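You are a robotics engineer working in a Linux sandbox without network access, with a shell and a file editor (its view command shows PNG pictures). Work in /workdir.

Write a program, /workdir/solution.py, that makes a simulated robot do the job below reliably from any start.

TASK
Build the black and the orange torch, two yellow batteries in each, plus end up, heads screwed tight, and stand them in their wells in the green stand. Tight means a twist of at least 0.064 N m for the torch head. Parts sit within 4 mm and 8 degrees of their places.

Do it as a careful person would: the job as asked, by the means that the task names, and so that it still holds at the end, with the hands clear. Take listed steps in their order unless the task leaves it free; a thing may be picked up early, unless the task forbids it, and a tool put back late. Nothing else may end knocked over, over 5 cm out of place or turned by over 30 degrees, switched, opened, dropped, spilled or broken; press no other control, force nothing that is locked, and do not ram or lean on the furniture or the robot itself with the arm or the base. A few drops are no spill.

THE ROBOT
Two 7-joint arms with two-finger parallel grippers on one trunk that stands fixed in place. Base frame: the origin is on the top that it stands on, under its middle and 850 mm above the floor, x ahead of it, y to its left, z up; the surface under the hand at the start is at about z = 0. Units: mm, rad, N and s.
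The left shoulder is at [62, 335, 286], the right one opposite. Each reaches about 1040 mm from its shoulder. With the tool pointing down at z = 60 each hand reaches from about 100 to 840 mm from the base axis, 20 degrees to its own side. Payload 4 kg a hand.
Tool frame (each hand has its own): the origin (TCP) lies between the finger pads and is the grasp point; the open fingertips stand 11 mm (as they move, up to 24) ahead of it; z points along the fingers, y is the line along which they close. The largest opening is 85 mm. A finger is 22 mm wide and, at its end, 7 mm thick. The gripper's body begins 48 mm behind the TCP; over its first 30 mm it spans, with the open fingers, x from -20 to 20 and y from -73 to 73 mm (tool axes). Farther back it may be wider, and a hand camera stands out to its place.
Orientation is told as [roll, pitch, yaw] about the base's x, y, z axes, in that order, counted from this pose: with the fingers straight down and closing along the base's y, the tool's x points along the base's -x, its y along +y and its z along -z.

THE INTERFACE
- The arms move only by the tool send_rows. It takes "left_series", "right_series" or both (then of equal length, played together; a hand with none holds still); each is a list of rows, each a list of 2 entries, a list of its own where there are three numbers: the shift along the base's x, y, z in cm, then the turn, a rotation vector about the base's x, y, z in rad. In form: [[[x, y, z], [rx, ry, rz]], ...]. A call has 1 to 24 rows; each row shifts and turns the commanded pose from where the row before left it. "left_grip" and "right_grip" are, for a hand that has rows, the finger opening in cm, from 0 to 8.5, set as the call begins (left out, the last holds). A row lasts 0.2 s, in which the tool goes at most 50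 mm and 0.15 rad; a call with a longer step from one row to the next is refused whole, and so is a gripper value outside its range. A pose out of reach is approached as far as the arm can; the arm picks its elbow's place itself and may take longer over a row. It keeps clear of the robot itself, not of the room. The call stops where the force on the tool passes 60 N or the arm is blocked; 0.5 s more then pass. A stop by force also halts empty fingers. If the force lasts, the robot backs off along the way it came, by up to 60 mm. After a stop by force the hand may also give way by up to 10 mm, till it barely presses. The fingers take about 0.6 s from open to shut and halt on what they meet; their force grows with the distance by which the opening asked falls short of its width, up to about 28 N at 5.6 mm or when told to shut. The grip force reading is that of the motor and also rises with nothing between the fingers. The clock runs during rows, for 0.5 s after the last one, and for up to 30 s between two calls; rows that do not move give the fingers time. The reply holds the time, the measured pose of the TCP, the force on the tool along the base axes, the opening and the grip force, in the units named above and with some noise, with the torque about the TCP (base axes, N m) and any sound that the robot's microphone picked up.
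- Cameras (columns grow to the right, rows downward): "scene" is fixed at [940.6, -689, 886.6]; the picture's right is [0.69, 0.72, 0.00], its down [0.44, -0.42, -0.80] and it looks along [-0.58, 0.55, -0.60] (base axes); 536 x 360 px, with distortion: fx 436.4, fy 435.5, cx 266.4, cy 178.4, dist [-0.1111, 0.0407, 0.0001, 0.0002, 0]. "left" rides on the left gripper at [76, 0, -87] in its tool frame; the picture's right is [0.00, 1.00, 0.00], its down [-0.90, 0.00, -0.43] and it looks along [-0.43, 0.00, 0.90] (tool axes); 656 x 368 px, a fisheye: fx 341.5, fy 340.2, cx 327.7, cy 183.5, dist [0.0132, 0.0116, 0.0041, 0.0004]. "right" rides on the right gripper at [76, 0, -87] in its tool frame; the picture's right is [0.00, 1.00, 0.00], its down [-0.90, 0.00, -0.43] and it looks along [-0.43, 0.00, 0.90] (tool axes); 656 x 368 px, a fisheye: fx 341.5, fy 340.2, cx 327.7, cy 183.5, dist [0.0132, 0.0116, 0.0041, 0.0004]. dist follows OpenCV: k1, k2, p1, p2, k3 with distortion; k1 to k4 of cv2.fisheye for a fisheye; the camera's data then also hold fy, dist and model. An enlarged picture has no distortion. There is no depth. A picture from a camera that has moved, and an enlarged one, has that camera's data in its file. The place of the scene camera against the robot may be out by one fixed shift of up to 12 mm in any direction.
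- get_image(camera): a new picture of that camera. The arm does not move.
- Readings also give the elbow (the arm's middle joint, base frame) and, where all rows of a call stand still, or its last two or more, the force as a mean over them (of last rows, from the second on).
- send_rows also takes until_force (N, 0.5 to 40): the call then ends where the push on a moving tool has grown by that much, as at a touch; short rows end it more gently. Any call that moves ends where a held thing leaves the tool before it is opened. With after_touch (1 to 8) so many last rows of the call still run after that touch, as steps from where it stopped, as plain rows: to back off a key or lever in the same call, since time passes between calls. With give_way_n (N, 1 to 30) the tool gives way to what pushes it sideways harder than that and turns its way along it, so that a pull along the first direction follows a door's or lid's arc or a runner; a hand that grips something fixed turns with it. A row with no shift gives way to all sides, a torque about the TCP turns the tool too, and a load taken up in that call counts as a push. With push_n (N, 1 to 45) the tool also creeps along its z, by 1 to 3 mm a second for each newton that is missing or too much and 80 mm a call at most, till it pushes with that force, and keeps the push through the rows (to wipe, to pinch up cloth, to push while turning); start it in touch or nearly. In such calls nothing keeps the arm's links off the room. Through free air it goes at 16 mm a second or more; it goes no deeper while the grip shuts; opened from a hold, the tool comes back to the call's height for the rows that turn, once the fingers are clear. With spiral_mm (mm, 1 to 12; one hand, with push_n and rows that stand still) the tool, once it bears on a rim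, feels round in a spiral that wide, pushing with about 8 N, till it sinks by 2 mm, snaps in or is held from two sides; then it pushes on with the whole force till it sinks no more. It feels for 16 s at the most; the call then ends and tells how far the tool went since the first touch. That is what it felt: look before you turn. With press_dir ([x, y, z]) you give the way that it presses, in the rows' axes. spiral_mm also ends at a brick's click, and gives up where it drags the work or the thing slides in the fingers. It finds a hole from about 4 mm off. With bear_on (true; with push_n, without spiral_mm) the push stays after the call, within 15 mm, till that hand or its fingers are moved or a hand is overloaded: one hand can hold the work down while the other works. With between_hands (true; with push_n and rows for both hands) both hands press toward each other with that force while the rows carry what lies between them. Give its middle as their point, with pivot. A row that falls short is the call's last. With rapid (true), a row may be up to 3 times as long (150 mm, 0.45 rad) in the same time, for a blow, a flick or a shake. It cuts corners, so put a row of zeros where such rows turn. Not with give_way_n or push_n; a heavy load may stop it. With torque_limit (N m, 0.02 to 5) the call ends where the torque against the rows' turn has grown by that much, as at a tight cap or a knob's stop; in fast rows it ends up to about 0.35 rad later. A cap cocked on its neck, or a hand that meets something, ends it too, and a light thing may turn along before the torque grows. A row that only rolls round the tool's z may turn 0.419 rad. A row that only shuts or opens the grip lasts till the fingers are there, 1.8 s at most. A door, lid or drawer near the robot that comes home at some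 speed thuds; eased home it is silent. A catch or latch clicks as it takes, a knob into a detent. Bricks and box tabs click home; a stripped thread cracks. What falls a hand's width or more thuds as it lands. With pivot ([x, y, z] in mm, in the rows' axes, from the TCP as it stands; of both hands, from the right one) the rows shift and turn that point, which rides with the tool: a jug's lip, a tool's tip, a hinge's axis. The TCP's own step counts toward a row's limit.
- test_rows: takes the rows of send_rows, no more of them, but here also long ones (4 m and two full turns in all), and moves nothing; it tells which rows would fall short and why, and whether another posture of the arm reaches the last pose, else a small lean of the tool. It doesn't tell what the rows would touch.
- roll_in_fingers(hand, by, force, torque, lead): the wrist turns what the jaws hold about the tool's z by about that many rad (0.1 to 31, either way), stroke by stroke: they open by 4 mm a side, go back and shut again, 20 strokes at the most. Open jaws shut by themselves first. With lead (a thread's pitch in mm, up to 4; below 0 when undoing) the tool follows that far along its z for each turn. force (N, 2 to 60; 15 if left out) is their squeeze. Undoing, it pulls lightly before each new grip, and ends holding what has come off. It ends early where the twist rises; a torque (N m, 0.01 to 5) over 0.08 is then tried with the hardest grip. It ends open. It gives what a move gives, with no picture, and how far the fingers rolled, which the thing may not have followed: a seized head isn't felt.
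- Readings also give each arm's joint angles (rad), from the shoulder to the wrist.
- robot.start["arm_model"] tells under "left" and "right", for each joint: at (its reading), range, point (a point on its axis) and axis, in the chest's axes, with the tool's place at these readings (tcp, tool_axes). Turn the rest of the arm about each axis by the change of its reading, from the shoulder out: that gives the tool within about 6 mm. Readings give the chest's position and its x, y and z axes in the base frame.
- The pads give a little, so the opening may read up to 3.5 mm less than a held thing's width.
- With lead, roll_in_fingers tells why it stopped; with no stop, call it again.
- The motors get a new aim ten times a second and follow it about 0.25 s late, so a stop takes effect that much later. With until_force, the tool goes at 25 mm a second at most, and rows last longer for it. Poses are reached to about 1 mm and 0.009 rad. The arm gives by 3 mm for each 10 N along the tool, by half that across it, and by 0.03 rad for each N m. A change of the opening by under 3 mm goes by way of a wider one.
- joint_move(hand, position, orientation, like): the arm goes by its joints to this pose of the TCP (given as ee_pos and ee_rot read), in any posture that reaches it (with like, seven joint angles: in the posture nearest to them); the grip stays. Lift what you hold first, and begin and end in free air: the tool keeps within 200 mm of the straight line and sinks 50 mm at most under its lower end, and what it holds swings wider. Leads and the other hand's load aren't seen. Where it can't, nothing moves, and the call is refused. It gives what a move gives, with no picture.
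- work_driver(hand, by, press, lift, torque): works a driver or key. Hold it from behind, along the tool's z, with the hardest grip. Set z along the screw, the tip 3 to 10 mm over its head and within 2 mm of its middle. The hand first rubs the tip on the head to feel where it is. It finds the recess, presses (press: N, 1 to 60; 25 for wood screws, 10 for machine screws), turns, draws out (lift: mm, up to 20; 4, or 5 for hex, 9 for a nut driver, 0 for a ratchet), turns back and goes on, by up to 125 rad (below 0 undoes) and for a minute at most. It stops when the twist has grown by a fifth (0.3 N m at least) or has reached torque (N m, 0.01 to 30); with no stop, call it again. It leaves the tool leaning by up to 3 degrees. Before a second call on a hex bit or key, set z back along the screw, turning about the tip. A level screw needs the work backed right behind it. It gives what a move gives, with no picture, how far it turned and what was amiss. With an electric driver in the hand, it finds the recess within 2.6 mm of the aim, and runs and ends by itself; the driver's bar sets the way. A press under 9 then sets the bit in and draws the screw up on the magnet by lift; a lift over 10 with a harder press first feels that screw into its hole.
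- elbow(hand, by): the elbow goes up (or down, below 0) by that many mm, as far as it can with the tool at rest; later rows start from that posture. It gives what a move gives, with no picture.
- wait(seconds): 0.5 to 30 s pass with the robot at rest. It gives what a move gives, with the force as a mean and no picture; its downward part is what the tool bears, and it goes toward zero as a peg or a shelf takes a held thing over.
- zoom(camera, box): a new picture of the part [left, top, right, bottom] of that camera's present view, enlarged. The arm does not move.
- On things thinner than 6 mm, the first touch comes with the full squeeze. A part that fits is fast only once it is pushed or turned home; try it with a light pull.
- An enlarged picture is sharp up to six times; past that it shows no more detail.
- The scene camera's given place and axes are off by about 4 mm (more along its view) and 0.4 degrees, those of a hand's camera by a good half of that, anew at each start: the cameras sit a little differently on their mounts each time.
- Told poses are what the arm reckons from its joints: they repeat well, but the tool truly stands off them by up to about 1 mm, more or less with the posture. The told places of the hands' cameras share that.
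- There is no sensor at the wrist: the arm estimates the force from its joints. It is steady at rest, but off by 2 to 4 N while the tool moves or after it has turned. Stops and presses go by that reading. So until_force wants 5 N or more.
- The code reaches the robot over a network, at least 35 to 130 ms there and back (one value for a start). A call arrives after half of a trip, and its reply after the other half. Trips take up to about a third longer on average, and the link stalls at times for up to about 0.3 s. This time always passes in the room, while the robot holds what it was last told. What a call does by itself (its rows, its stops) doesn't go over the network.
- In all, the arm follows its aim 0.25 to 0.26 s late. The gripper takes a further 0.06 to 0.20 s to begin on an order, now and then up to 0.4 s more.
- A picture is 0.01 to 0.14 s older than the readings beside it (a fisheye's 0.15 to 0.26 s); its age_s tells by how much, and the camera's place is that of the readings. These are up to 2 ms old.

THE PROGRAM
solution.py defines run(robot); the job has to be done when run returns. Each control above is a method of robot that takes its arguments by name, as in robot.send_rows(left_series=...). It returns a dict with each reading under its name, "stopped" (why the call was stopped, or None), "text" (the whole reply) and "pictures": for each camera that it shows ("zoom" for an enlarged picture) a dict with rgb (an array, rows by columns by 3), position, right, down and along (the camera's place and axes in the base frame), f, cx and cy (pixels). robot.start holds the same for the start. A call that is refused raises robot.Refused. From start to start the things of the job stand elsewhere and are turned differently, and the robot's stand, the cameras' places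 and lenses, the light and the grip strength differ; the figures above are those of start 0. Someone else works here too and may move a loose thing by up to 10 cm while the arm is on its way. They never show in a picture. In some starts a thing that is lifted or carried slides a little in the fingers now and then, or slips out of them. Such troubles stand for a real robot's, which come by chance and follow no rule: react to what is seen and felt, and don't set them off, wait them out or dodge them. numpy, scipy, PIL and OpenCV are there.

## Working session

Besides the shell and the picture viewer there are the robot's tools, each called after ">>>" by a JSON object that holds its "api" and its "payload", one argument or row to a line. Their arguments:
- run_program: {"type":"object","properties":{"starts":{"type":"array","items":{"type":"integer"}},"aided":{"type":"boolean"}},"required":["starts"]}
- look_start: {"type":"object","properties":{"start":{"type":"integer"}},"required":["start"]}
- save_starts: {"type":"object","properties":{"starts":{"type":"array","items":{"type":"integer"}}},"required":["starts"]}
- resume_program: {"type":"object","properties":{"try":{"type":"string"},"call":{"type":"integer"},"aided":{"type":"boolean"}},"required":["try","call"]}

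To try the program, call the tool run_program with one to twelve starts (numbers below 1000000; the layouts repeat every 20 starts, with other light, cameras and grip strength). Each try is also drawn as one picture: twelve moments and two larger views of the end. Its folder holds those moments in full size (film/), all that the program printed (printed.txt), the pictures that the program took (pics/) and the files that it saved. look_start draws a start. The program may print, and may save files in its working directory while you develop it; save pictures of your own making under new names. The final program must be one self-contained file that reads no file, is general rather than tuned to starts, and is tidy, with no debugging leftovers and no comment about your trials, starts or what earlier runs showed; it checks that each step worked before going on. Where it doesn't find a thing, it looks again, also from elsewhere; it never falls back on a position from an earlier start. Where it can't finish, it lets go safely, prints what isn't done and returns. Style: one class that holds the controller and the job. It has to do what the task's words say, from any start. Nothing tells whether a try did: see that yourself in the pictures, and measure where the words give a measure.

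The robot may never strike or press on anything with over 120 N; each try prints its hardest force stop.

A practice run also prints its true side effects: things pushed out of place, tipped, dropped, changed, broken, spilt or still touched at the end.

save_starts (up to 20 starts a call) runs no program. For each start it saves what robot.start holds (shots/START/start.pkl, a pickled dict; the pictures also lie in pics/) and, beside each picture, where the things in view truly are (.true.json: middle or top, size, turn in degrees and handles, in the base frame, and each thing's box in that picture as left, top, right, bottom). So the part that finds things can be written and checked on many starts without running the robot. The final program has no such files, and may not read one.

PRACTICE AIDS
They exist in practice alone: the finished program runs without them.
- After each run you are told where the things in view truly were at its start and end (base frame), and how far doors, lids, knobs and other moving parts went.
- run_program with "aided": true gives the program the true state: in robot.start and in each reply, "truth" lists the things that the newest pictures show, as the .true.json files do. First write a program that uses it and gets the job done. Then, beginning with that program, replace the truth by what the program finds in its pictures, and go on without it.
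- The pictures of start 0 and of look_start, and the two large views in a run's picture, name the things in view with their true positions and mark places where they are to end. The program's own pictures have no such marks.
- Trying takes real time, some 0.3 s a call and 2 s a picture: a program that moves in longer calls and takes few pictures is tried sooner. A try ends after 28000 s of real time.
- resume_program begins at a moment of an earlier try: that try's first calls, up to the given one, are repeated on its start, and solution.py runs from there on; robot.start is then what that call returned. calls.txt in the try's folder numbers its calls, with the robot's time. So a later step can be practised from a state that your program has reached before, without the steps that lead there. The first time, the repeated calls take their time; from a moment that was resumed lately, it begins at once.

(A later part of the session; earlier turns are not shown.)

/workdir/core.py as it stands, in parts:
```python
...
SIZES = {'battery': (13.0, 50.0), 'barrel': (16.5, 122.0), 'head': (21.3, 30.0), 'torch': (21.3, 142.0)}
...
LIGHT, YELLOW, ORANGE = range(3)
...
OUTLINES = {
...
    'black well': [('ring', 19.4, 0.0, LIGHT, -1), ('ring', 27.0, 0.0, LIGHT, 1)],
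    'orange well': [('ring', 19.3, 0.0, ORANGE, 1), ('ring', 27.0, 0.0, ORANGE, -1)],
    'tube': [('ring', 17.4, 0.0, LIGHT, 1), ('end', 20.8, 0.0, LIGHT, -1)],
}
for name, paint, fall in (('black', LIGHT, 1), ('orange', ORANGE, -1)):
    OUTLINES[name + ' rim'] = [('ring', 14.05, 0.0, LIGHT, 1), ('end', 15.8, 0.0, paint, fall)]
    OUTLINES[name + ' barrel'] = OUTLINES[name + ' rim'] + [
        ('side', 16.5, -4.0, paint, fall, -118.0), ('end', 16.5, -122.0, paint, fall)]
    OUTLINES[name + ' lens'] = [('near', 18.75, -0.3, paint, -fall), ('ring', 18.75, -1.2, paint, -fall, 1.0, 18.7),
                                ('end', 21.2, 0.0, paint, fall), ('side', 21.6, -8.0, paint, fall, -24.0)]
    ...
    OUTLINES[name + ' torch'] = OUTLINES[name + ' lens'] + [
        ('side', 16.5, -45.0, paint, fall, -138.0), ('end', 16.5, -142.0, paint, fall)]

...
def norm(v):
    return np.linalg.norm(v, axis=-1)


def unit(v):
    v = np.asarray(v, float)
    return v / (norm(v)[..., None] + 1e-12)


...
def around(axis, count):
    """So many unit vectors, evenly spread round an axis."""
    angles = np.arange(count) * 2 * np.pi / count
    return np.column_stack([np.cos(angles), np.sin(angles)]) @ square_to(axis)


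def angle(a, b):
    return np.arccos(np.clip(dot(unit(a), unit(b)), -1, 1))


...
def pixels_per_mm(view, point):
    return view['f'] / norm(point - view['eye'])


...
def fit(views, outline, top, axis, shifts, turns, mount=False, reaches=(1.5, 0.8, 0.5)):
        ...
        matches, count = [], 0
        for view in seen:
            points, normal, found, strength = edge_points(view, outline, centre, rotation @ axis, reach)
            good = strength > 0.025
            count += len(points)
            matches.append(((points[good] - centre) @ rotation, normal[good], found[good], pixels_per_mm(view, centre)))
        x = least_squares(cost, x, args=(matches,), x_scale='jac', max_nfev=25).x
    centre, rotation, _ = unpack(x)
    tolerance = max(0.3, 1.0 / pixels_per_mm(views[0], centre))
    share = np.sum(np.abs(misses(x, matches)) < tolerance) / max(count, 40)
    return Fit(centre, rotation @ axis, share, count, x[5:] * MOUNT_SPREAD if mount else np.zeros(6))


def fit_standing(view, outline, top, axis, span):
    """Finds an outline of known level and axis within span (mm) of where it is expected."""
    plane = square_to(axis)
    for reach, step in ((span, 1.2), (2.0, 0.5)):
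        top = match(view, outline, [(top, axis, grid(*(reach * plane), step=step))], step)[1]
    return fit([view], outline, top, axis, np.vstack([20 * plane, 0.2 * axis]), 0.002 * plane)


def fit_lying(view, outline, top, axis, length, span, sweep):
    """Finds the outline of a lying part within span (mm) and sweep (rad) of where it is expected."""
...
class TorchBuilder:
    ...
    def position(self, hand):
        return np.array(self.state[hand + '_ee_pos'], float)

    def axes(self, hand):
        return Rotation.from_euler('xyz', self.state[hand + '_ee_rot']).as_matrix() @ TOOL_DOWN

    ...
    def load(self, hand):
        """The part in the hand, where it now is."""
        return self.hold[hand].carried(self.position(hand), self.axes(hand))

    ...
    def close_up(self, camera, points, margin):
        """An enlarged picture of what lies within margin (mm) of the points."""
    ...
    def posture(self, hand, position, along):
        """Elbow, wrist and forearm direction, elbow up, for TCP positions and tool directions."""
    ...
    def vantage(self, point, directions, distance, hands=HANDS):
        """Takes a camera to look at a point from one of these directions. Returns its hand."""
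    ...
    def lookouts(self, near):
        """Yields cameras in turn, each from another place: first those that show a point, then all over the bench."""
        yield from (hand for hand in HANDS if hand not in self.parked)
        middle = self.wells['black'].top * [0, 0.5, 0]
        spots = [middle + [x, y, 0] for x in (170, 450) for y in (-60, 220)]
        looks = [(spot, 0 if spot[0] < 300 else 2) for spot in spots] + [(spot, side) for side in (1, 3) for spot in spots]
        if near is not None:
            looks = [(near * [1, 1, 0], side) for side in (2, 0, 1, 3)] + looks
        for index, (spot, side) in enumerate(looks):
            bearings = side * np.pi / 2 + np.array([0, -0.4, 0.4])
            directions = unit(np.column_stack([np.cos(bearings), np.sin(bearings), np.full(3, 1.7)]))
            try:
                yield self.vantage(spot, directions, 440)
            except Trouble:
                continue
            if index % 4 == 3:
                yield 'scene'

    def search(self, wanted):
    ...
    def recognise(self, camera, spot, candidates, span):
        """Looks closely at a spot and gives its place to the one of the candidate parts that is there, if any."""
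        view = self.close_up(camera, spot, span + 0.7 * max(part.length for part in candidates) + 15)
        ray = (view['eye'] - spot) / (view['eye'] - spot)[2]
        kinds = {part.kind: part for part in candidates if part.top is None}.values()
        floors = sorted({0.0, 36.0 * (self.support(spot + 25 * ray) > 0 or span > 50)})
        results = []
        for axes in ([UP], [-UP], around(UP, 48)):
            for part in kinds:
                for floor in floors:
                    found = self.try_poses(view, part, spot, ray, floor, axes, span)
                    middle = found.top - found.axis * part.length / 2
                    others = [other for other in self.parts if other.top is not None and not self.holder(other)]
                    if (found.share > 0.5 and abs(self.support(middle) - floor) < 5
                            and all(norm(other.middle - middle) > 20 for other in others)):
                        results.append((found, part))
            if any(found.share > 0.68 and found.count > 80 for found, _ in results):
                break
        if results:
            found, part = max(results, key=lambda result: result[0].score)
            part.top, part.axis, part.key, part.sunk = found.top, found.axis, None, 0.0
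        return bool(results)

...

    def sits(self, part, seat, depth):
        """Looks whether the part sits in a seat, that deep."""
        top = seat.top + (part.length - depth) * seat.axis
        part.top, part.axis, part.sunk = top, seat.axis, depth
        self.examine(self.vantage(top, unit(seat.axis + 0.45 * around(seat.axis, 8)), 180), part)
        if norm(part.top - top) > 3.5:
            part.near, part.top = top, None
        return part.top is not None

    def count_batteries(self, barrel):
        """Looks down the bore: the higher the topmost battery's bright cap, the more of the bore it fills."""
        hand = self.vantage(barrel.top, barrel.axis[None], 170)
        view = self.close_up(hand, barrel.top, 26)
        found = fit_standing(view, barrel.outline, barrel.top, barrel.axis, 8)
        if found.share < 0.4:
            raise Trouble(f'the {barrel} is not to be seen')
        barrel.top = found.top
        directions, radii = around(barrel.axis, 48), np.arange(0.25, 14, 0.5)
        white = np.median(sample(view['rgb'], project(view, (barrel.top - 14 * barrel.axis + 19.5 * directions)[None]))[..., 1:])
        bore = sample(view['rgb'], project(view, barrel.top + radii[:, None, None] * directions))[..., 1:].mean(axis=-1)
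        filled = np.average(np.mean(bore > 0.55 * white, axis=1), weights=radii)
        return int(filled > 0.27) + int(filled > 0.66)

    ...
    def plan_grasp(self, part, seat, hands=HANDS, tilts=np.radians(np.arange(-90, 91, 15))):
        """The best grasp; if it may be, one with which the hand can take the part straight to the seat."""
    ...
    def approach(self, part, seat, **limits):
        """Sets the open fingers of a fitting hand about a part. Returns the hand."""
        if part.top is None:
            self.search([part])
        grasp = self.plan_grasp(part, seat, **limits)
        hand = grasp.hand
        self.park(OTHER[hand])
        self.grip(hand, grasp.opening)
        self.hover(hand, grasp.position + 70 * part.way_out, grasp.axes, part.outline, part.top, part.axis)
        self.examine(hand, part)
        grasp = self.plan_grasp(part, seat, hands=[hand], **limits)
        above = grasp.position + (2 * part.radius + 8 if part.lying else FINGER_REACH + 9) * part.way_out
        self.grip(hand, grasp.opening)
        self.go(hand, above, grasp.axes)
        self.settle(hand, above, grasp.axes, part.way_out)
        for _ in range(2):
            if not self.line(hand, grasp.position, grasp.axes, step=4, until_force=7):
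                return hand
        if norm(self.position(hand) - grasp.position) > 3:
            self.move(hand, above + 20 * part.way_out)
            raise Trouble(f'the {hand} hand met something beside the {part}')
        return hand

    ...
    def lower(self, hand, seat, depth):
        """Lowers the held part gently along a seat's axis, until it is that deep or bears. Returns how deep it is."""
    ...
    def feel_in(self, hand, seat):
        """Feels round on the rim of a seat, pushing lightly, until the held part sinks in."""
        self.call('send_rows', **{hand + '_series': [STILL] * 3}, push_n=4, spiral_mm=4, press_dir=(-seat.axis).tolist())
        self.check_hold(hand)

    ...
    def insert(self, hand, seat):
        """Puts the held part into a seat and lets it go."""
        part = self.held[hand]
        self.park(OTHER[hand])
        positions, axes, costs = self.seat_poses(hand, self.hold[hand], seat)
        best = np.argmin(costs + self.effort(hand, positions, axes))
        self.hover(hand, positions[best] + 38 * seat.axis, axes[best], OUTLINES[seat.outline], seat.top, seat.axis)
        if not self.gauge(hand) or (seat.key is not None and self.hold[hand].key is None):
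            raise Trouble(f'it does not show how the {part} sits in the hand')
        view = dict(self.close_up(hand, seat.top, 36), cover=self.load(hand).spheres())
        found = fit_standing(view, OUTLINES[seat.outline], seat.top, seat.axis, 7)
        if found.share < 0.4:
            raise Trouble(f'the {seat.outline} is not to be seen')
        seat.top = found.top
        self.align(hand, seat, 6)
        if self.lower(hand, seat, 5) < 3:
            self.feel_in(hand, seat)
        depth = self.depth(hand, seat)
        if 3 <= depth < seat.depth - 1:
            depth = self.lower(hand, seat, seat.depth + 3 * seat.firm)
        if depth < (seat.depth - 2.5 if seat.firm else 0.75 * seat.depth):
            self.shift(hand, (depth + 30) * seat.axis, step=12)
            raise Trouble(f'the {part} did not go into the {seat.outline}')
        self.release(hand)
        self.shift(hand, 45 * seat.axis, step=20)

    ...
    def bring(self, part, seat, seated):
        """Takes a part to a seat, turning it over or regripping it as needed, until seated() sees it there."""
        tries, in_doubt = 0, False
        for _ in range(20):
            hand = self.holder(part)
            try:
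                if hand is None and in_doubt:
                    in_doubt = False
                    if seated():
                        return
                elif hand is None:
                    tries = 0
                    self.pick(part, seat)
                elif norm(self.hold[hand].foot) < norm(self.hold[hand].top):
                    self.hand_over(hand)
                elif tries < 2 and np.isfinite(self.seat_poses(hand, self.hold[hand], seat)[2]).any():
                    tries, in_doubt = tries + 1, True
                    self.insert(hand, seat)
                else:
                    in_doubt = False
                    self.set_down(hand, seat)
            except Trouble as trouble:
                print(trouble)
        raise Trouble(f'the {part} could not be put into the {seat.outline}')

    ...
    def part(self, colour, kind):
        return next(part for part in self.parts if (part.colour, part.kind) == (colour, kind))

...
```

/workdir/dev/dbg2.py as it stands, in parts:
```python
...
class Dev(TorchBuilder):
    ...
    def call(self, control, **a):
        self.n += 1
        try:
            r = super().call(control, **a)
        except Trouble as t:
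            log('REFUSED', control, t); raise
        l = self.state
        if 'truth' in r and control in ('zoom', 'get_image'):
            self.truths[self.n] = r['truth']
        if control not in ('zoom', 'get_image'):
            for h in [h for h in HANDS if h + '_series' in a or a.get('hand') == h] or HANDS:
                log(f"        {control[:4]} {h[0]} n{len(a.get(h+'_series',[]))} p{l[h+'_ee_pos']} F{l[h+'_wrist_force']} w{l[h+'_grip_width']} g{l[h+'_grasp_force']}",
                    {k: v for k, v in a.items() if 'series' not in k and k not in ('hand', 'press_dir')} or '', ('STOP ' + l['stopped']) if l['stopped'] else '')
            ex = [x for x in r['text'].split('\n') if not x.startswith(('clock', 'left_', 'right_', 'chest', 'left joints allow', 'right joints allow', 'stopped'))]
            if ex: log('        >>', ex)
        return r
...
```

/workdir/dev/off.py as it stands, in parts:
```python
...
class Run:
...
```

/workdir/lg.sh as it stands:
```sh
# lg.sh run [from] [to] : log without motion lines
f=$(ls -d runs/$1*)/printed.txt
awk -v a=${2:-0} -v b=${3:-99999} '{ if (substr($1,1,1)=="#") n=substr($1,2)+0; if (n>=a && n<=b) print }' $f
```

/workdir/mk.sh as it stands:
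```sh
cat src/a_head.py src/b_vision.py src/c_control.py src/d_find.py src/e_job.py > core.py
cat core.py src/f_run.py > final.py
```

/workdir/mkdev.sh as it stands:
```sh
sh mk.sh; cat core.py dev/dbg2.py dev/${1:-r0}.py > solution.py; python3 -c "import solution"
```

View /workdir/v/m.png

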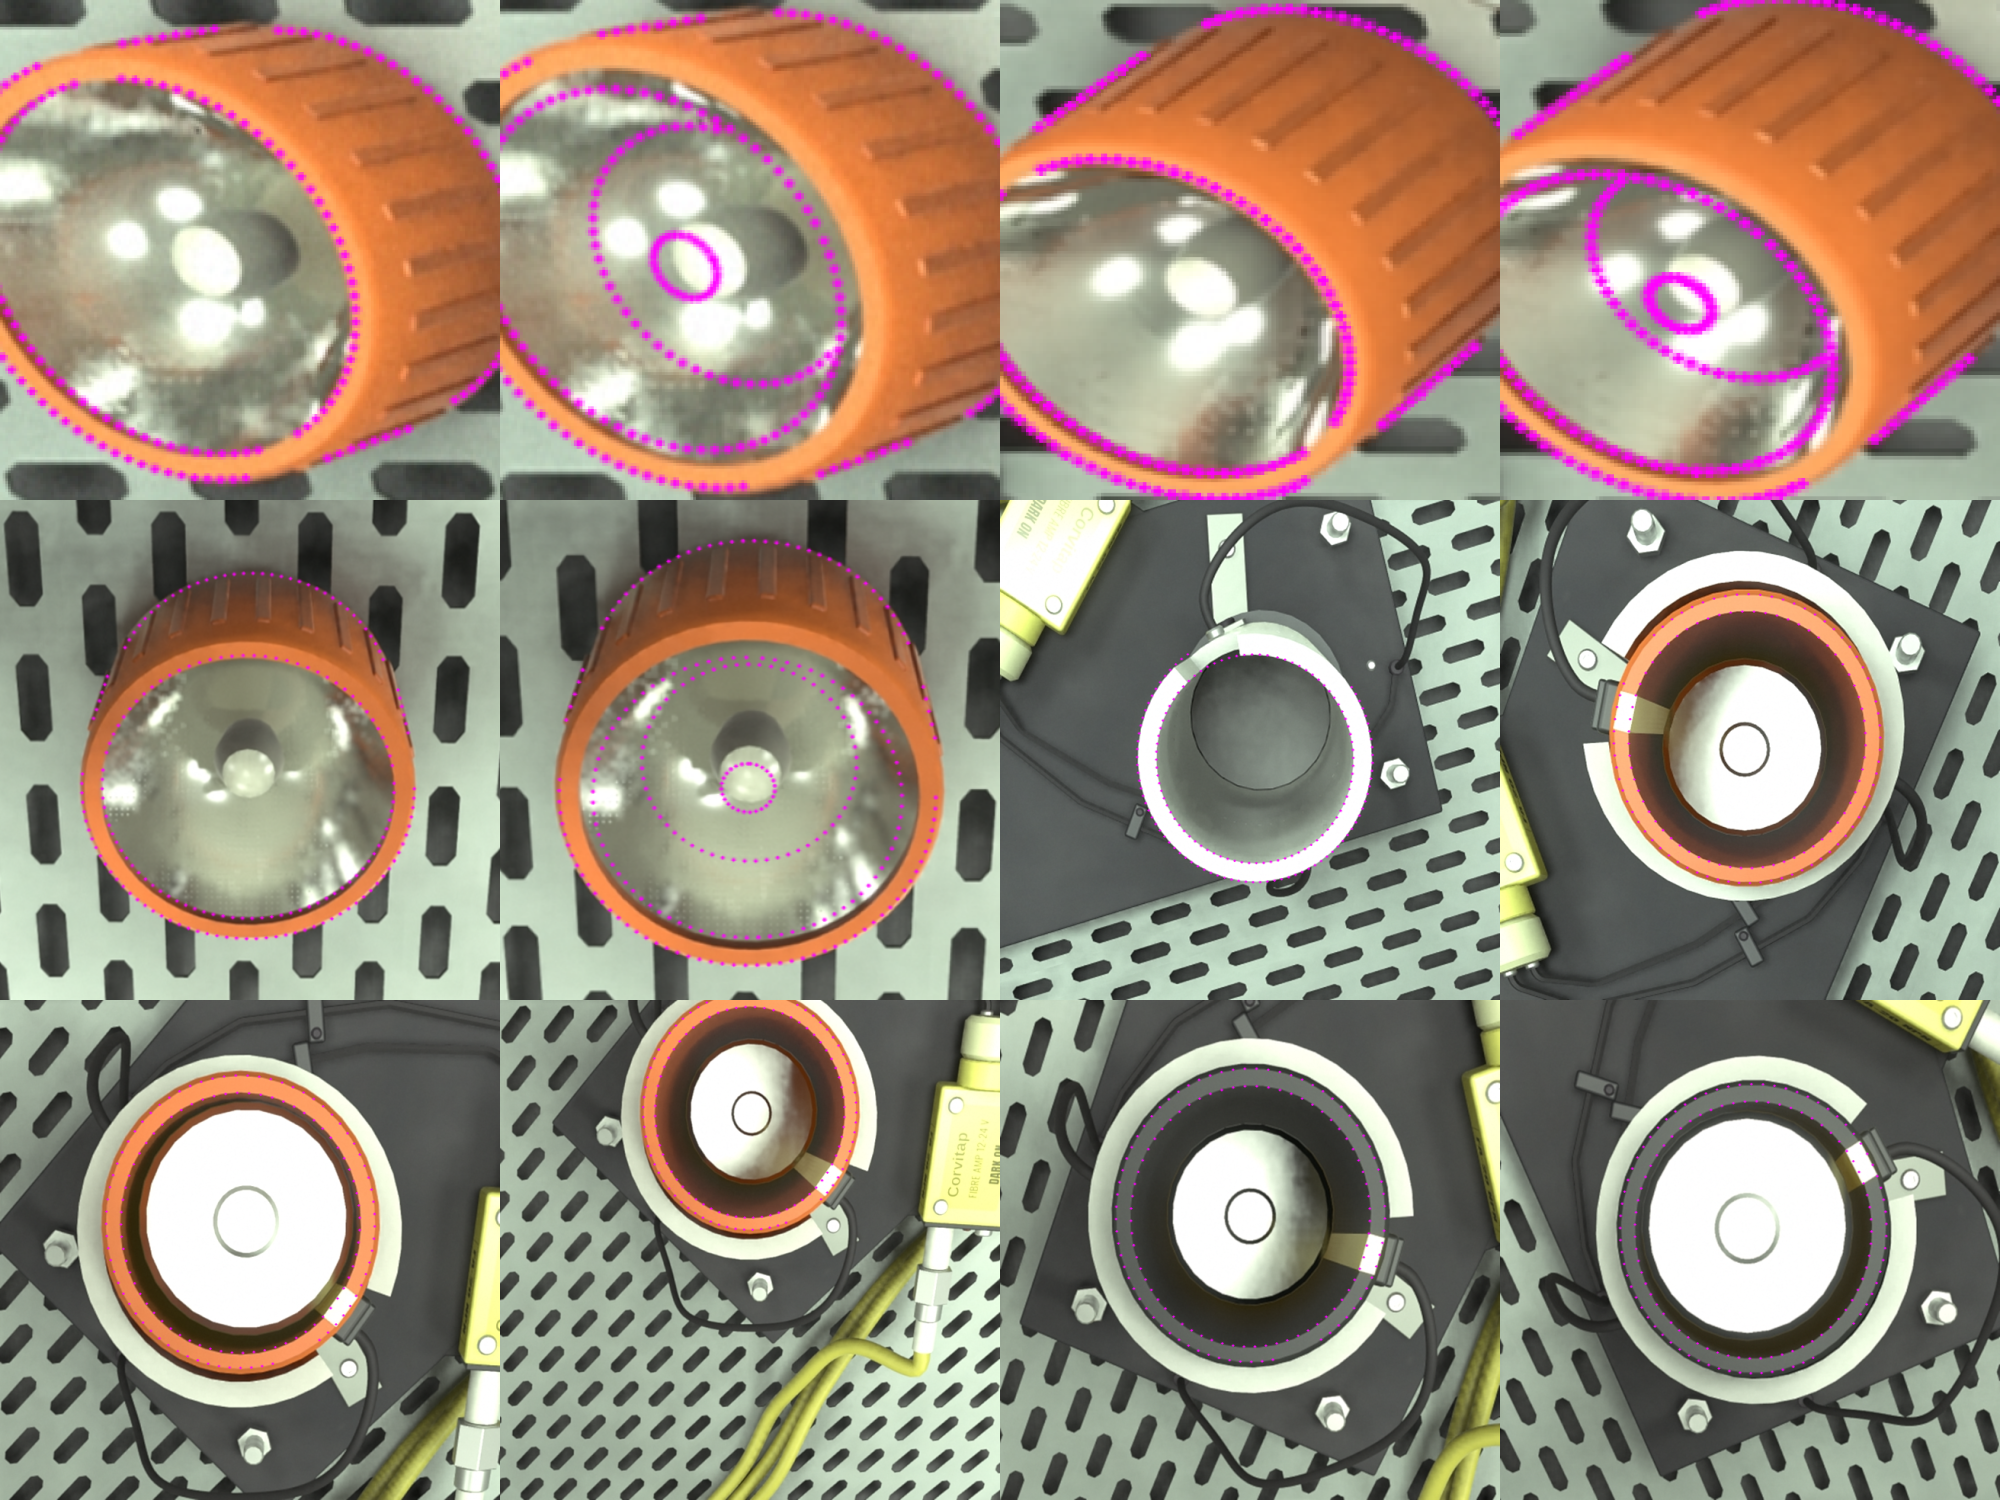

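```bash
cd /workdir && python3 - <<'E'
def sub(f,a,b):
    s=open(f).read(); assert a in s,(f,a); open(f,'w').write(s.replace(a,b))
H,V,C,F,J=['src/'+n+'.py' for n in ('a_head','b_vision','c_control','d_find','e_job')]
sub(H,"[('ring', 17.4, 0.0, LIGHT, 1), ('end', 20.8, 0.0, LIGHT, -1)]","[('ring', 17.35, 0.0, LIGHT, 1), ('end', 20.7, 0.0, LIGHT, -1)]")
sub(H,"('end', 15.8, 0.0, paint, fall)]","('end', 16.35, -1.1, paint, fall)]")
sub(H,"('side', 16.5, -4.0, paint, fall, -118.0), ('end', 16.5, -122.0, paint, fall)]","('side', 16.4, -4.0, paint, fall, -118.0), ('end', 16.3, -122.0, paint, fall)]")
sub(H,"('side', 16.5, -45.0, paint, fall, -138.0), ('end', 16.5, -142.0, paint, fall)]","('side', 16.4, -45.0, paint, fall, -138.0), ('end', 16.3, -142.0, paint, fall)]")
sub(H,"('near', 18.75, -0.3, paint, -fall)","('near', 18.7, -0.1, paint, -fall)")
sub(V,"tolerance = max(0.3, 1.0 / pixels_per_mm(views[0], centre))","tolerance = max(0.4, norm(views[0]['eye'] - centre) / 600)")
sub(F,"""            if index % 4 == 3:
                yield 'scene'
""","")
sub(F,"for index, (spot, side) in enumerate(looks):","for spot, side in looks:")
sub(F,"if (found.share > 0.5 and abs(","if (found.share > 0.62 and abs(")
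sub(F,"if any(found.share > 0.68 and found.count > 80 for found, _ in results):","if any(found.share > 0.8 and found.count > 80 for found, _ in results):")
s=open(F).read(); a=s.index("    def sits("); b=s.index("    def count_batteries")
open(F,'w').write(s[:a]+'''    def sits(self, part, seat, depth):
        """Looks, from up to three sides, whether the part sits in a seat, that deep."""
        top = seat.top + (part.length - depth) * seat.axis
        part.top, part.axis, part.sunk = top, seat.axis, depth
        directions = unit(seat.axis + 0.4 * around(seat.axis, 12))
        for _ in range(3):
            view = self.close_up(self.vantage(top, directions, 180), top, part.radius + 14)
            found = fit_standing(view, part.outline, top, seat.axis, 7)
            if found.share > 0.55 and norm(found.top - top) < 4.5:
                part.top = found.top
                return True
            directions = directions[angle(directions, view['eye'] - top) > 0.3]
        part.near, part.top = top, None
        return False

'''+s[b:])
sub(J,"""        if self.lower(hand, seat, 5) < 3:
            self.feel_in(hand, seat)
        depth = self.depth(hand, seat)
        if 3 <= depth < seat.depth - 1:
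            depth = self.lower(hand, seat, seat.depth + 3 * seat.firm)
        if depth < (seat.depth - 2.5 if seat.firm else 0.75 * seat.depth):
""","""        goal = seat.depth + 1.5 * seat.firm
        depth = self.lower(hand, seat, goal)
        if depth < min(seat.depth - 1, 20):
            self.feel_in(hand, seat)
            depth = self.depth(hand, seat)
            if 3 < depth < seat.depth - 2:
                depth = self.lower(hand, seat, goal)
        if depth < seat.depth - (2.8 if seat.firm else 8):
""")
sub(J,"""        grasp = self.plan_grasp(part, seat, **limits)
        hand = grasp.hand
""","""        try:
            grasp = self.plan_grasp(part, seat, **limits)
        except Trouble:
            if not part.sunk:
                part.near, part.top = part.middle, None
            raise
        hand = grasp.hand
""")
sub(J,"for _ in range(20):","for _ in range(14):")
sub('dev/dbg2.py',"""g{l[h+'_grasp_force']}",""","""g{l[h+'_grasp_force']} e{norm(self.posture(h,self.position(h),self.axes(h)[:,2])[0]-l[h+'_elbow']):.0f} q{np.round(l[h+'_joint angles'],1).tolist() if len(a.get(h+'_series',[]))>9 else ''}",""")
E
sh mkdev.sh; cat > dev/t9.py <<'E'
from off import *
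for k in sys.argv[1:]:
    r=Run(k); seen=set()
    for n,name,t,a,sh,nv in r.fits:
        v=r.view(n)
        if nv>1 or n>225 or norm(v['eye']-t)<300 or 'well' in name: continue
        o=OUTLINES[name]
        f=fit_standing(v,o,t,a,4) if abs(a[2])>.7 else fit_lying(v,o,t,a,SIZES[name.split()[1]][1],4,.1)
        print(k,n,name,f.top,f.axis,f'{sh:.2f} -> {f.share:.2f} n{f.count}')
E
python3 dev/t9.py 013_start21 013_start22 013_start35; python3 -c "
import pickle; s=pickle.load(open('shots/0/start.pkl','rb')); print(s['arm_model']['left']['range'], s['arm_model']['right']['range'])"; sh lg.sh 013_start35 520 560 | grep -v "False\|recognise" | cut -c1-200 | head -30
```

```text
013_start21 6 orange barrel [184.55 -91.32 121.86] [0. 0. 1.] 0.74 -> 0.90 n215
013_start21 6 orange head [ 176.9  -141.75   29.98] [ 0. -0.  1.] 0.60 -> 0.51 n183
013_start21 7 orange head [ 325.84 -260.86   30.01] [ 0. -0.  1.] 0.48 -> 0.83 n189
013_start21 7 orange head [ 325.99 -261.5     0.02] [ 0. -0. -1.] 0.61 -> 0.63 n250
013_start21 7 orange head [ 328.66 -270.39   20.91] [ 0.29 -0.96 -0.  ] 0.53 -> 0.57 n246
013_start21 8 yellow battery [ 201.83 -273.53   49.97] [-0.  0.  1.] 0.68 -> 0.96 n161
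013_start21 8 yellow battery [ 202.16 -268.15   -0.03] [ 0. -0. -1.] 0.55 -> 0.96 n98
013_start21 9 yellow battery [ 268.19 -198.28   49.96] [0. 0. 1.] 0.65 -> 0.92 n153
013_start21 9 yellow battery [ 267.5  -194.28   -0.03] [-0. -0. -1.] 0.52 -> 0.96 n90
013_start21 10 yellow battery [ 214.04 -196.05   49.97] [-0.  0.  1.] 0.82 -> 0.95 n153
013_start21 17 yellow battery [259.54 122.56  49.98] [ 0. -0.  1.] 0.80 -> 0.96 n149
013_start22 6 orange barrel [ 224.94 -123.7   121.91] [-0.  0.  1.] 0.82 -> 0.97 n204
013_start22 8 orange head [ 269.1  -277.58   30.05] [ 0. -0.  1.] 0.51 -> 0.99 n187
013_start22 8 orange head [ 269.22 -278.14    0.11] [-0.  0. -1.] 0.47 -> 0.71 n252
013_start22 9 yellow battery [ 397.16 -266.35   50.  ] [-0.  0.  1.] 0.72 -> 0.97 n155
013_start22 12 yellow battery [281.72  49.44  49.99] [-0. -0.  1.] 0.69 -> 0.93 n129
013_start22 15 yellow battery [ 205.4  -204.64   49.98] [0. 0. 1.] 0.89 -> 0.94 n141
013_start22 24 yellow battery [  30.96 -127.87   49.94] [ 0. -0.  1.] 0.46 -> 0.98 n167
013_start22 45 yellow battery [113.39 768.48   0.  ] [ 0.  0. -1.] 0.46 -> 0.60 n94
013_start22 45 yellow battery [ 85.02 767.96  12.98] [-0.99  0.17 -0.01] 0.46 -> 0.71 n122
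013_start22 48 yellow battery [342.14  56.21  13.01] [ 0.69 -0.72 -0.  ] 0.57 -> 0.80 n124
013_start35 8 orange barrel [ 267.49 -161.68  121.9 ] [-0.  0.  1.] 0.77 -> 0.86 n215
013_start35 9 orange head [260.23 -82.43  30.01] [-0. -0.  1.] 0.56 -> 0.88 n189
013_start35 9 orange head [260.34 -83.08   0.03] [-0. -0. -1.] 0.61 -> 0.68 n250
013_start35 10 yellow battery [ 333.63 -108.26   49.97] [-0.  0.  1.] 0.59 -> 0.95 n161
013_start35 12 yellow battery [246.74 -14.17  49.98] [-0.  0.  1.] 0.67 -> 0.95 n149
013_start35 12 yellow battery [246.14 -10.4   -0.03] [ 0. -0. -1.] 0.53 -> 0.90 n86
013_start35 14 yellow battery [172.01  -1.64  49.98] [-0.  0.  1.] 0.60 -> 0.93 n147
013_start35 14 yellow battery [172.82   1.45  -0.03] [-0. -0. -1.] 0.49 -> 0.94 n86
013_start35 27 yellow battery [98.23  5.33 49.96] [0. 0. 1.] 0.53 -> 0.96 n130
013_start35 99 black head [372.63 177.48  36.  ] [ 0. -0. -1.] 0.71 -> 0.67 n250
013_start35 108 black head [372.56 177.54  35.99] [ 0.  0. -1.] 0.73 -> 0.66 n250
013_start35 117 black head [372.7  177.4   35.99] [ 0.  0. -1.] 0.73 -> 0.66 n250
013_start35 126 black head [372.39 177.53  35.98] [ 0.  0. -1.] 0.71 -> 0.66 n250
013_start35 160 black head [427.37 154.72  21.33] [-0.99 -0.14  0.01] 0.54 -> 0.43 n119
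013_start35 160 black head [461.22 184.04  57.49] [ 1.    0.01 -0.02] 0.55 -> 0.60 n119
013_start35 173 black head [120.61 639.22  -0.07] [ 0. -0. -1.] 0.53 -> 0.55 n119
[[-3.05433, 3.05433], [-2.19911, 2.19911], [-3.05433, 3.05433], [0.03491, 2.53073], [-3.05433, 3.05433], [-2.04204, 2.04204], [-3.05433, 3.05433]] [[-3.05433, 3.05433], [-2.19911, 2.19911], [-3.05433, 3.05433], [0.03491, 2.53073], [-3.05433, 3.05433], [-2.04204, 2.04204], [-3.05433, 3.05433]]
#520 t541         send r n10 p[50.7, -574.3, 190.9] F[0.4, 2.4, -0.9] w64.4 g0.1  
#520 t541         >> ['right hand out of reach, approached as far as the arm can: row 1 (row 1: joint 1 at its end (1 is at the shoulder); short by 10.0 mm and 0.052 rad)']
#521 t542         send r n10 p[49.7, -574.9, 190.7] F[-0.1, 3.0, -0.7] w64.4 g0.2  
#521 t542         >> ['right hand out of reach, approached as far as the arm can: row 1 (row 1: joint 1 at its end (1 is at the shoulder); short by 8.0 mm and 0.052 rad)']
#522 t542         send r n10 p[49.7, -574.7, 190.6] F[-0.2, 3.4, -1.1] w64.4 g0.0  
#522 t542         >> ['right hand out of reach, approached as far as the arm can: row 1 (row 1: joint 1 at its end (1 is at the shoulder); short by 8.0 mm and 0.052 rad)']
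#523 t543         send r n10 p[49.0, -575.1, 190.4] F[1.1, 2.8, -1.1] w64.4 g0.0  
#523 t543         >> ['right hand out of reach, approached as far as the arm can: row 1 (row 1: joint 1 at its end (1 is at the shoulder); short by 8.0 mm and 0.052 rad)']
#524 t544         send r n10 p[48.1, -575.6, 190.3] F[1.1, 3.0, -0.1] w64.4 g0.0  
#524 t544         >> ['right hand out of reach, approached as far as the arm can: row 1 (row 1: joint 1 at its end (1 is at the shoulder); short by 13.0 mm and 0.052 rad)']
#525 t545         send r n10 p[47.3, -576.2, 190.5] F[1.8, 2.9, -0.8] w64.4 g0.0  
#525 t545         >> ['right hand out of reach, approached as far as the arm can: row 1 (row 1: joint 1 at its end (1 is at the shoulder); short by 13.0 mm and 0.052 rad)']
#526 t546         send r n10 p[46.4, -576.8, 190.3] F[0.7, 2.7, -0.7] w64.4 g0.0  
#526 t546         >> ['right hand out of reach, approached as far as the arm can: row 1 (row 1: joint 1 at its end (1 is at the shoulder); short by 13.0 mm and 0.052 rad)']
#527 t546         send r n10 p[45.8, -575.7, 190.2] F[1.2, 2.3, -1.3] w64.4 g0.0  
#527 t546         >> ['right hand out of reach, approached as far as the arm can: row 1 (row 1: joint 1 at its end (1 is at the shoulder); short by 15.0 mm and 0.052 rad)']
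#528 t547         send r n10 p[44.1, -577.0, 190.3] F[-0.4, 2.5, -1.6] w64.4 g0.0  
#528 t547         >> ['right hand out of reach, approached as far as the arm can: row 1 (row 1: joint 1 at its end (1 is at the shoulder); short by 15.0 mm and 0.052 rad)']
#529 t548         send r n10 p[43.7, -576.9, 189.0] F[0.0, 2.2, -0.9] w64.4 g0.0  
#529 t548         >> ['right hand out of reach, approached as far as the arm can: row 1 (row 1: joint 1 at its end (1 is at the shoulder); short by 15.0 mm and 0.052 rad)']
no clear way for the right arm
#529 t548   pick <black head [ -98.69 -530.34   21.3 ] [ 0.89 -0.46 -0.  ]> <seat black rim [393.62 262.28 222.47]>
#529 t548    plan_grasp <black head [ -98.69 -530.34   21.3 ] [ 0.89 -0.46 -0.  ]> <seat black rim [393.62 262.28 222.47]>
#529 t548     = <grasp right [ -98.23 -530.58   26.01] z[-0.63  0.32 -0.71] x[ 0.63 -0.32 -0.71] o62.6 True>
#530 t549         send r n9 p[42.2, -577.2, 189.5] F[0.9, 2.0, -1.1] w64.4 g0.0  
#530 t549         >> ['right hand out of reach, approached as far as the arm can: row 1 (row 1: joint 1 at its end (1 is at the shoulder); short by 12.0 mm and 0.07 rad)']
#531 t550         send r n9 p[42.2, -577.2, 189.5] F[0.3, 1.8, -1.2] w64.4 g0.1  
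#531 t550         >> ['right hand out of reach, approached as far as the arm can: row 1 (row 1: joint 1 at its end (1 is at the shoulder); short by 12.0 mm and 0.07 rad)']
#532 t550         send r n9 p[41.7, -577.8, 189.5] F[0.0, 2.8, -1.0] w64.4 g0.0  
#532 t550         >> ['right hand out of reach, approached as far as the arm can: row 1 (row 1: joint 1 at its end (1 is at the shoulder); short by 12.0 mm and 0.07 rad)']
```

```bash
cd /workdir && ls && cat mk.sh mkdev.sh lg.sh && wc -l src/*.py && cat src/a_head.py
```

```text
core.py
dev
final.py
lg.sh
mk.sh
mk2.sh
mkdev.sh
mockall.sh
mont.py
pics
runs
shots
solution.py
src
start0
tl.py
v
cat src/a_head.py src/b_vision.py src/c_control.py src/d_find.py src/e_job.py > core.py
cat core.py src/f_run.py > final.py
sh mk.sh; cat core.py dev/dbg2.py dev/${1:-r0}.py > solution.py; python3 -c "import solution"
# lg.sh run [from] [to] : log without motion lines
f=$(ls -d runs/$1*)/printed.txt
awk -v a=${2:-0} -v b=${3:-99999} '{ if (substr($1,1,1)=="#") n=substr($1,2)+0; if (n>=a && n<=b) print }' $f
  205 src/a_head.py
  356 src/b_vision.py
  355 src/c_control.py
  255 src/d_find.py
  374 src/e_job.py
    4 src/f_run.py
 1549 total
"""Builds the black and the orange torch and stands them in their wells.

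Each torch is built in the bench's slotted tube, which keeps the barrel from turning while the head is screwed on.
All parts are round, and are measured by laying their outlines on the edges in the hand cameras' pictures.
Lengths are in mm, angles in rad, and places in the base frame unless told otherwise.
"""
from dataclasses import dataclass, field, replace

import cv2
import numpy as np
from scipy.optimize import least_squares
from scipy.spatial.transform import Rotation, Slerp

UP = np.array([0.0, 0.0, 1.0])
TOOL_DOWN = np.diag([-1.0, 1.0, -1.0])
HANDS = ('left', 'right')
OTHER = {'left': 'right', 'right': 'left'}
SIDE = {'left': 1.0, 'right': -1.0}
STILL = [[0.0, 0.0, 0.0], [0.0, 0.0, 0.0]]
ROLL_LIMIT = 2.6
TWIST = 0.2                                     # N m, with which the heads are tightened

# Radius and length of the parts, and how far the fingers reach down them.
SIZES = {'battery': (13.0, 50.0), 'barrel': (16.5, 122.0), 'head': (21.3, 30.0), 'torch': (21.3, 142.0)}
FINGER_REACH = 23.0

# Colour planes in which edges are sought.
LIGHT, YELLOW, ORANGE = range(3)

# Outlines, from the middle of the top face. A row is (kind, radius, level, plane, sign). 'side' is the pair of
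# flanks, down to a further level; 'end' the silhouette of an end; 'band' a line round the wall; 'ring' a circle on
# an end face, or as deep in a recess as told, with the radius of its mouth; and 'near' a ring's half toward the
# camera. The sign tells whether the plane rises or falls outward (for a band: toward the foot); 0 is either.
OUTLINES = {
    'yellow battery': [('ring', 12.55, -1.0, LIGHT, -1), ('side', 12.9, -10.0, YELLOW, -1, -46.0),
                       ('band', 12.7, -8.4, YELLOW, 1), ('band', 12.7, -48.4, YELLOW, -1)],
    'black well': [('ring', 19.4, 0.0, LIGHT, -1), ('ring', 27.0, 0.0, LIGHT, 1)],
    'orange well': [('ring', 19.3, 0.0, ORANGE, 1), ('ring', 27.0, 0.0, ORANGE, -1)],
    'tube': [('ring', 17.35, 0.0, LIGHT, 1), ('end', 20.7, 0.0, LIGHT, -1)],
}
for name, paint, fall in (('black', LIGHT, 1), ('orange', ORANGE, -1)):
    OUTLINES[name + ' rim'] = [('ring', 14.05, 0.0, LIGHT, 1), ('end', 16.35, -1.1, paint, fall)]
    OUTLINES[name + ' barrel'] = OUTLINES[name + ' rim'] + [
        ('side', 16.4, -4.0, paint, fall, -118.0), ('end', 16.3, -122.0, paint, fall)]
    OUTLINES[name + ' lens'] = [('near', 18.7, -0.1, paint, -fall), ('ring', 18.75, -1.2, paint, -fall, 1.0, 18.7),
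                                ('end', 21.2, 0.0, paint, fall), ('side', 21.6, -8.0, paint, fall, -24.0)]
    OUTLINES[name + ' head'] = OUTLINES[name + ' lens'] + [
        ('end', 20.7, -30.0, paint, fall), ('ring', 17.0, -30.0, LIGHT, 0),
        ('ring', 12.45, -19.6, LIGHT, 1, 10.4, 16.3), ('ring', 3.0, -25.9, LIGHT, -1, 4.0, 16.3)]
    OUTLINES[name + ' torch'] = OUTLINES[name + ' lens'] + [
        ('side', 16.4, -45.0, paint, fall, -138.0), ('end', 16.3, -142.0, paint, fall)]

# The bench's fixed furniture, from the middle of the green stand, with y from the orange well to the black one.
WELL_SPACING, WELL_TOP, WELL_DEPTH = 84.0, 40.0, 34.0
TUBE_MOUTH, TUBE_AXIS, TUBE_DEPTH = (-54.2, 490.8, 208.4), (0.07, -0.12, 0.99), 108.0
NEST = (-72.5, 403.0, 36.0)
# Boxes (x, y, half x, half y, turn, top) to keep clear of.
FURNITURE = np.array([
    (0, 0, 33, 84, 0, 40),            # green stand
    (-72, 451, 56, 111, 0, 36),       # fixture plate
    (-115, 471, 16, 38, 0.75, 75),    # its sensor
    (-64, 508, 32, 34, 0, 150),       # tube, with its leads
    (-56, 494, 22, 24, 0, 208),
    (-17, 226, 50, 82, -0.73, 36),    # second fixture
    (-88, 251, 15, 24, 0.75, 58),
    (-40, 268, 14, 14, 0, 80),
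    (44, 178, 14, 14, 0, 80),
    (168, 221, 50, 76, 0, 55),        # bulb fixture
    (87, 128, 23, 23, 0, 452),        # lamp post
    (87, 128, 31, 30, 0, 250),
    (135, 175, 26, 32, 0, 310),
    (108, -114, 38, 135, 0, 42),      # rack and its torches
    (105, -147, 23, 88, 0, 151),
    (-150, -44, 85, 62, 0, 15),       # tray and its batteries
    (-150, -47, 67, 44, 0, 55),
    (-35, -194, 22, 86, 0, 40),       # spare bulbs
    (-180, -194, 52, 66, 0, 55),      # battery tester
    (-150, -440, 65, 55, 0, 70),      # meters and supply
    (110, -380, 75, 80, 0, 80),
    (20, 1010, 100, 120, 0, 150),
    (-160, 560, 35, 290, 0, 1),       # cables
    (55, 385, 25, 20, 0, 1),
], float)

# The robot's own mast and arm mounts, as such boxes in the base frame.
MAST = np.array([(0, 0, 50, 30, 0, 42), (0, 0, 30, 50, 0, 42), (0, 0, 40, 40, 0, 60), (-16, 0, 90, 26, 0, 115),
                 (-5, 0, 25, 20, 0, 250), (-45, 0, 30, 20, 0, 480), (-95, 0, 40, 20, 0, 900)], float)
MOUNTS = np.array([(60, 330, 44, 44, 0, 330), (60, -330, 44, 44, 0, 330)], float)


# Geometry

def norm(v):
    return np.linalg.norm(v, axis=-1)


def unit(v):
    v = np.asarray(v, float)
    return v / (norm(v)[..., None] + 1e-12)


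def dot(a, b):
    return np.sum(a * b, axis=-1)


def aside(v, axis):
    """The part of v that is square to axis."""
    return v - axis * dot(v, axis)[..., None]


def across(v, axis):
    return unit(aside(v, axis))


def turn(vector):
    return Rotation.from_rotvec(vector).as_matrix()


def frame(z, x):
    """The axes (as columns) with this z, and x as near to the given one as may be."""
    z = unit(z)
    x = across(np.asarray(x, float), z)
    return np.stack(np.broadcast_arrays(x, np.cross(z, x), z), axis=-1)


def square_to(axis):
    """Two unit vectors that are square to axis and to each other; the second is level."""
    return frame(axis, UP if abs(axis[2]) < 0.95 else [1.0, 0.0, 0.0]).T[:2]


def around(axis, count):
    """So many unit vectors, evenly spread round an axis."""
    angles = np.arange(count) * 2 * np.pi / count
    return np.column_stack([np.cos(angles), np.sin(angles)]) @ square_to(axis)


def angle(a, b):
    return np.arccos(np.clip(dot(unit(a), unit(b)), -1, 1))


def angle_about(axis, a, b):
    """The angle by which a must turn about axis to point toward b."""
    a, b = aside(a, axis), aside(b, axis)
    return np.arctan2(dot(np.cross(a, b), axis), dot(a, b))


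def swing(a, b):
    """The least rotation that takes direction a to direction b."""
    return turn(unit(np.cross(a, b)) * angle(a, b))


def grid(*spans, step):
    """All shifts on a grid that reaches as far as each of these vectors, both ways."""
    shifts = np.zeros((1, 3))
    for span in spans:
        count = int(norm(span) / step)
        shifts = (shifts[:, None] + np.outer(np.arange(-count, count + 1) * step, unit(span))).reshape(-1, 3)
    return shifts


def fingertip(opening):
    """How far ahead of the TCP the fingertips stand at this opening."""
    return np.interp(opening, [0, 26, 45, 65, 85], [24.5, 24.0, 22.0, 18.0, 11.0])


def hand_spheres(opening):
    """Spheres (x, y, z, radius), in the tool frame, that cover the hand."""
    half, tip = opening / 2, fingertip(opening)
    finger = [(x, half + 4, tip - 4, 4.5) for x in (-7, 7)]
    finger += [(x, half + 6.5, tip - z, 7) for x in (-5, 5) for z in (13, 24, 35)]
    finger += [(x, half + 17, tip - 52, 12) for x in (-6, 6)]
    finger += [(0, half / 2 + 33, -52, 18), (0, half / 5 + 47, -72, 18), (0, 18, -75, 27)]
    body = [(0, 0, -112, 40), (-38, 0, -90, 21), (-38, 0, -112, 21), (81, 0, -96, 24), (55, 0, -112, 16),
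            (60, 24, -155, 30), (60, -24, -155, 30)] + [(0, 0, z, 46) for z in (-155, -195, -235, -275)]
    return np.array(finger + [(x, -y, z, r) for x, y, z, r in finger] + body + [(0, 0, -310, 58)], float)


def placed(spheres, position, axes):
    """Spheres of the tool frame, at tool poses (..., 3) and (..., 3, 3)."""
    centres = position[..., None, :] + spheres[:, :3] @ np.swapaxes(axes, -1, -2)
    return np.concatenate([centres, np.broadcast_to(spheres[:, 3:], centres.shape[:-1] + (1,))], axis=-1)


def beyond_boxes(points, boxes):
    """How far each point lies beyond each box along its three axes: (3, ..., boxes)."""
    dx, dy = points[..., 0, None] - boxes[:, 0], points[..., 1, None] - boxes[:, 1]
    cos, sin = np.cos(boxes[:, 4]), np.sin(boxes[:, 4])
    return np.stack([np.abs(cos * dx + sin * dy) - boxes[:, 2], np.abs(cos * dy - sin * dx) - boxes[:, 3],
                     points[..., 2, None] - boxes[:, 5]])


def box_gaps(spheres, boxes):
    """For each set of spheres (..., n, 4) the least gap to boxes that stand on the bench."""
    out = beyond_boxes(spheres, boxes)
    gaps = np.sqrt(np.sum(np.maximum(out, 0) ** 2, axis=0)) + np.minimum(out.max(axis=0), 0)
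    return (gaps.min(axis=-1) - spheres[..., 3]).min(axis=-1)


def sphere_gaps(spheres, others):
    """For each set of spheres (..., n, 4) the least gap to the other spheres (m, 4)."""
    a, b = spheres[..., :3], others[:, :3]
    gaps = np.sqrt(np.maximum(dot(a, a)[..., None] - 2 * a @ b.T + dot(b, b), 0)) - others[:, 3]
    return (gaps.min(axis=-1) - spheres[..., 3]).min(axis=-1)
```

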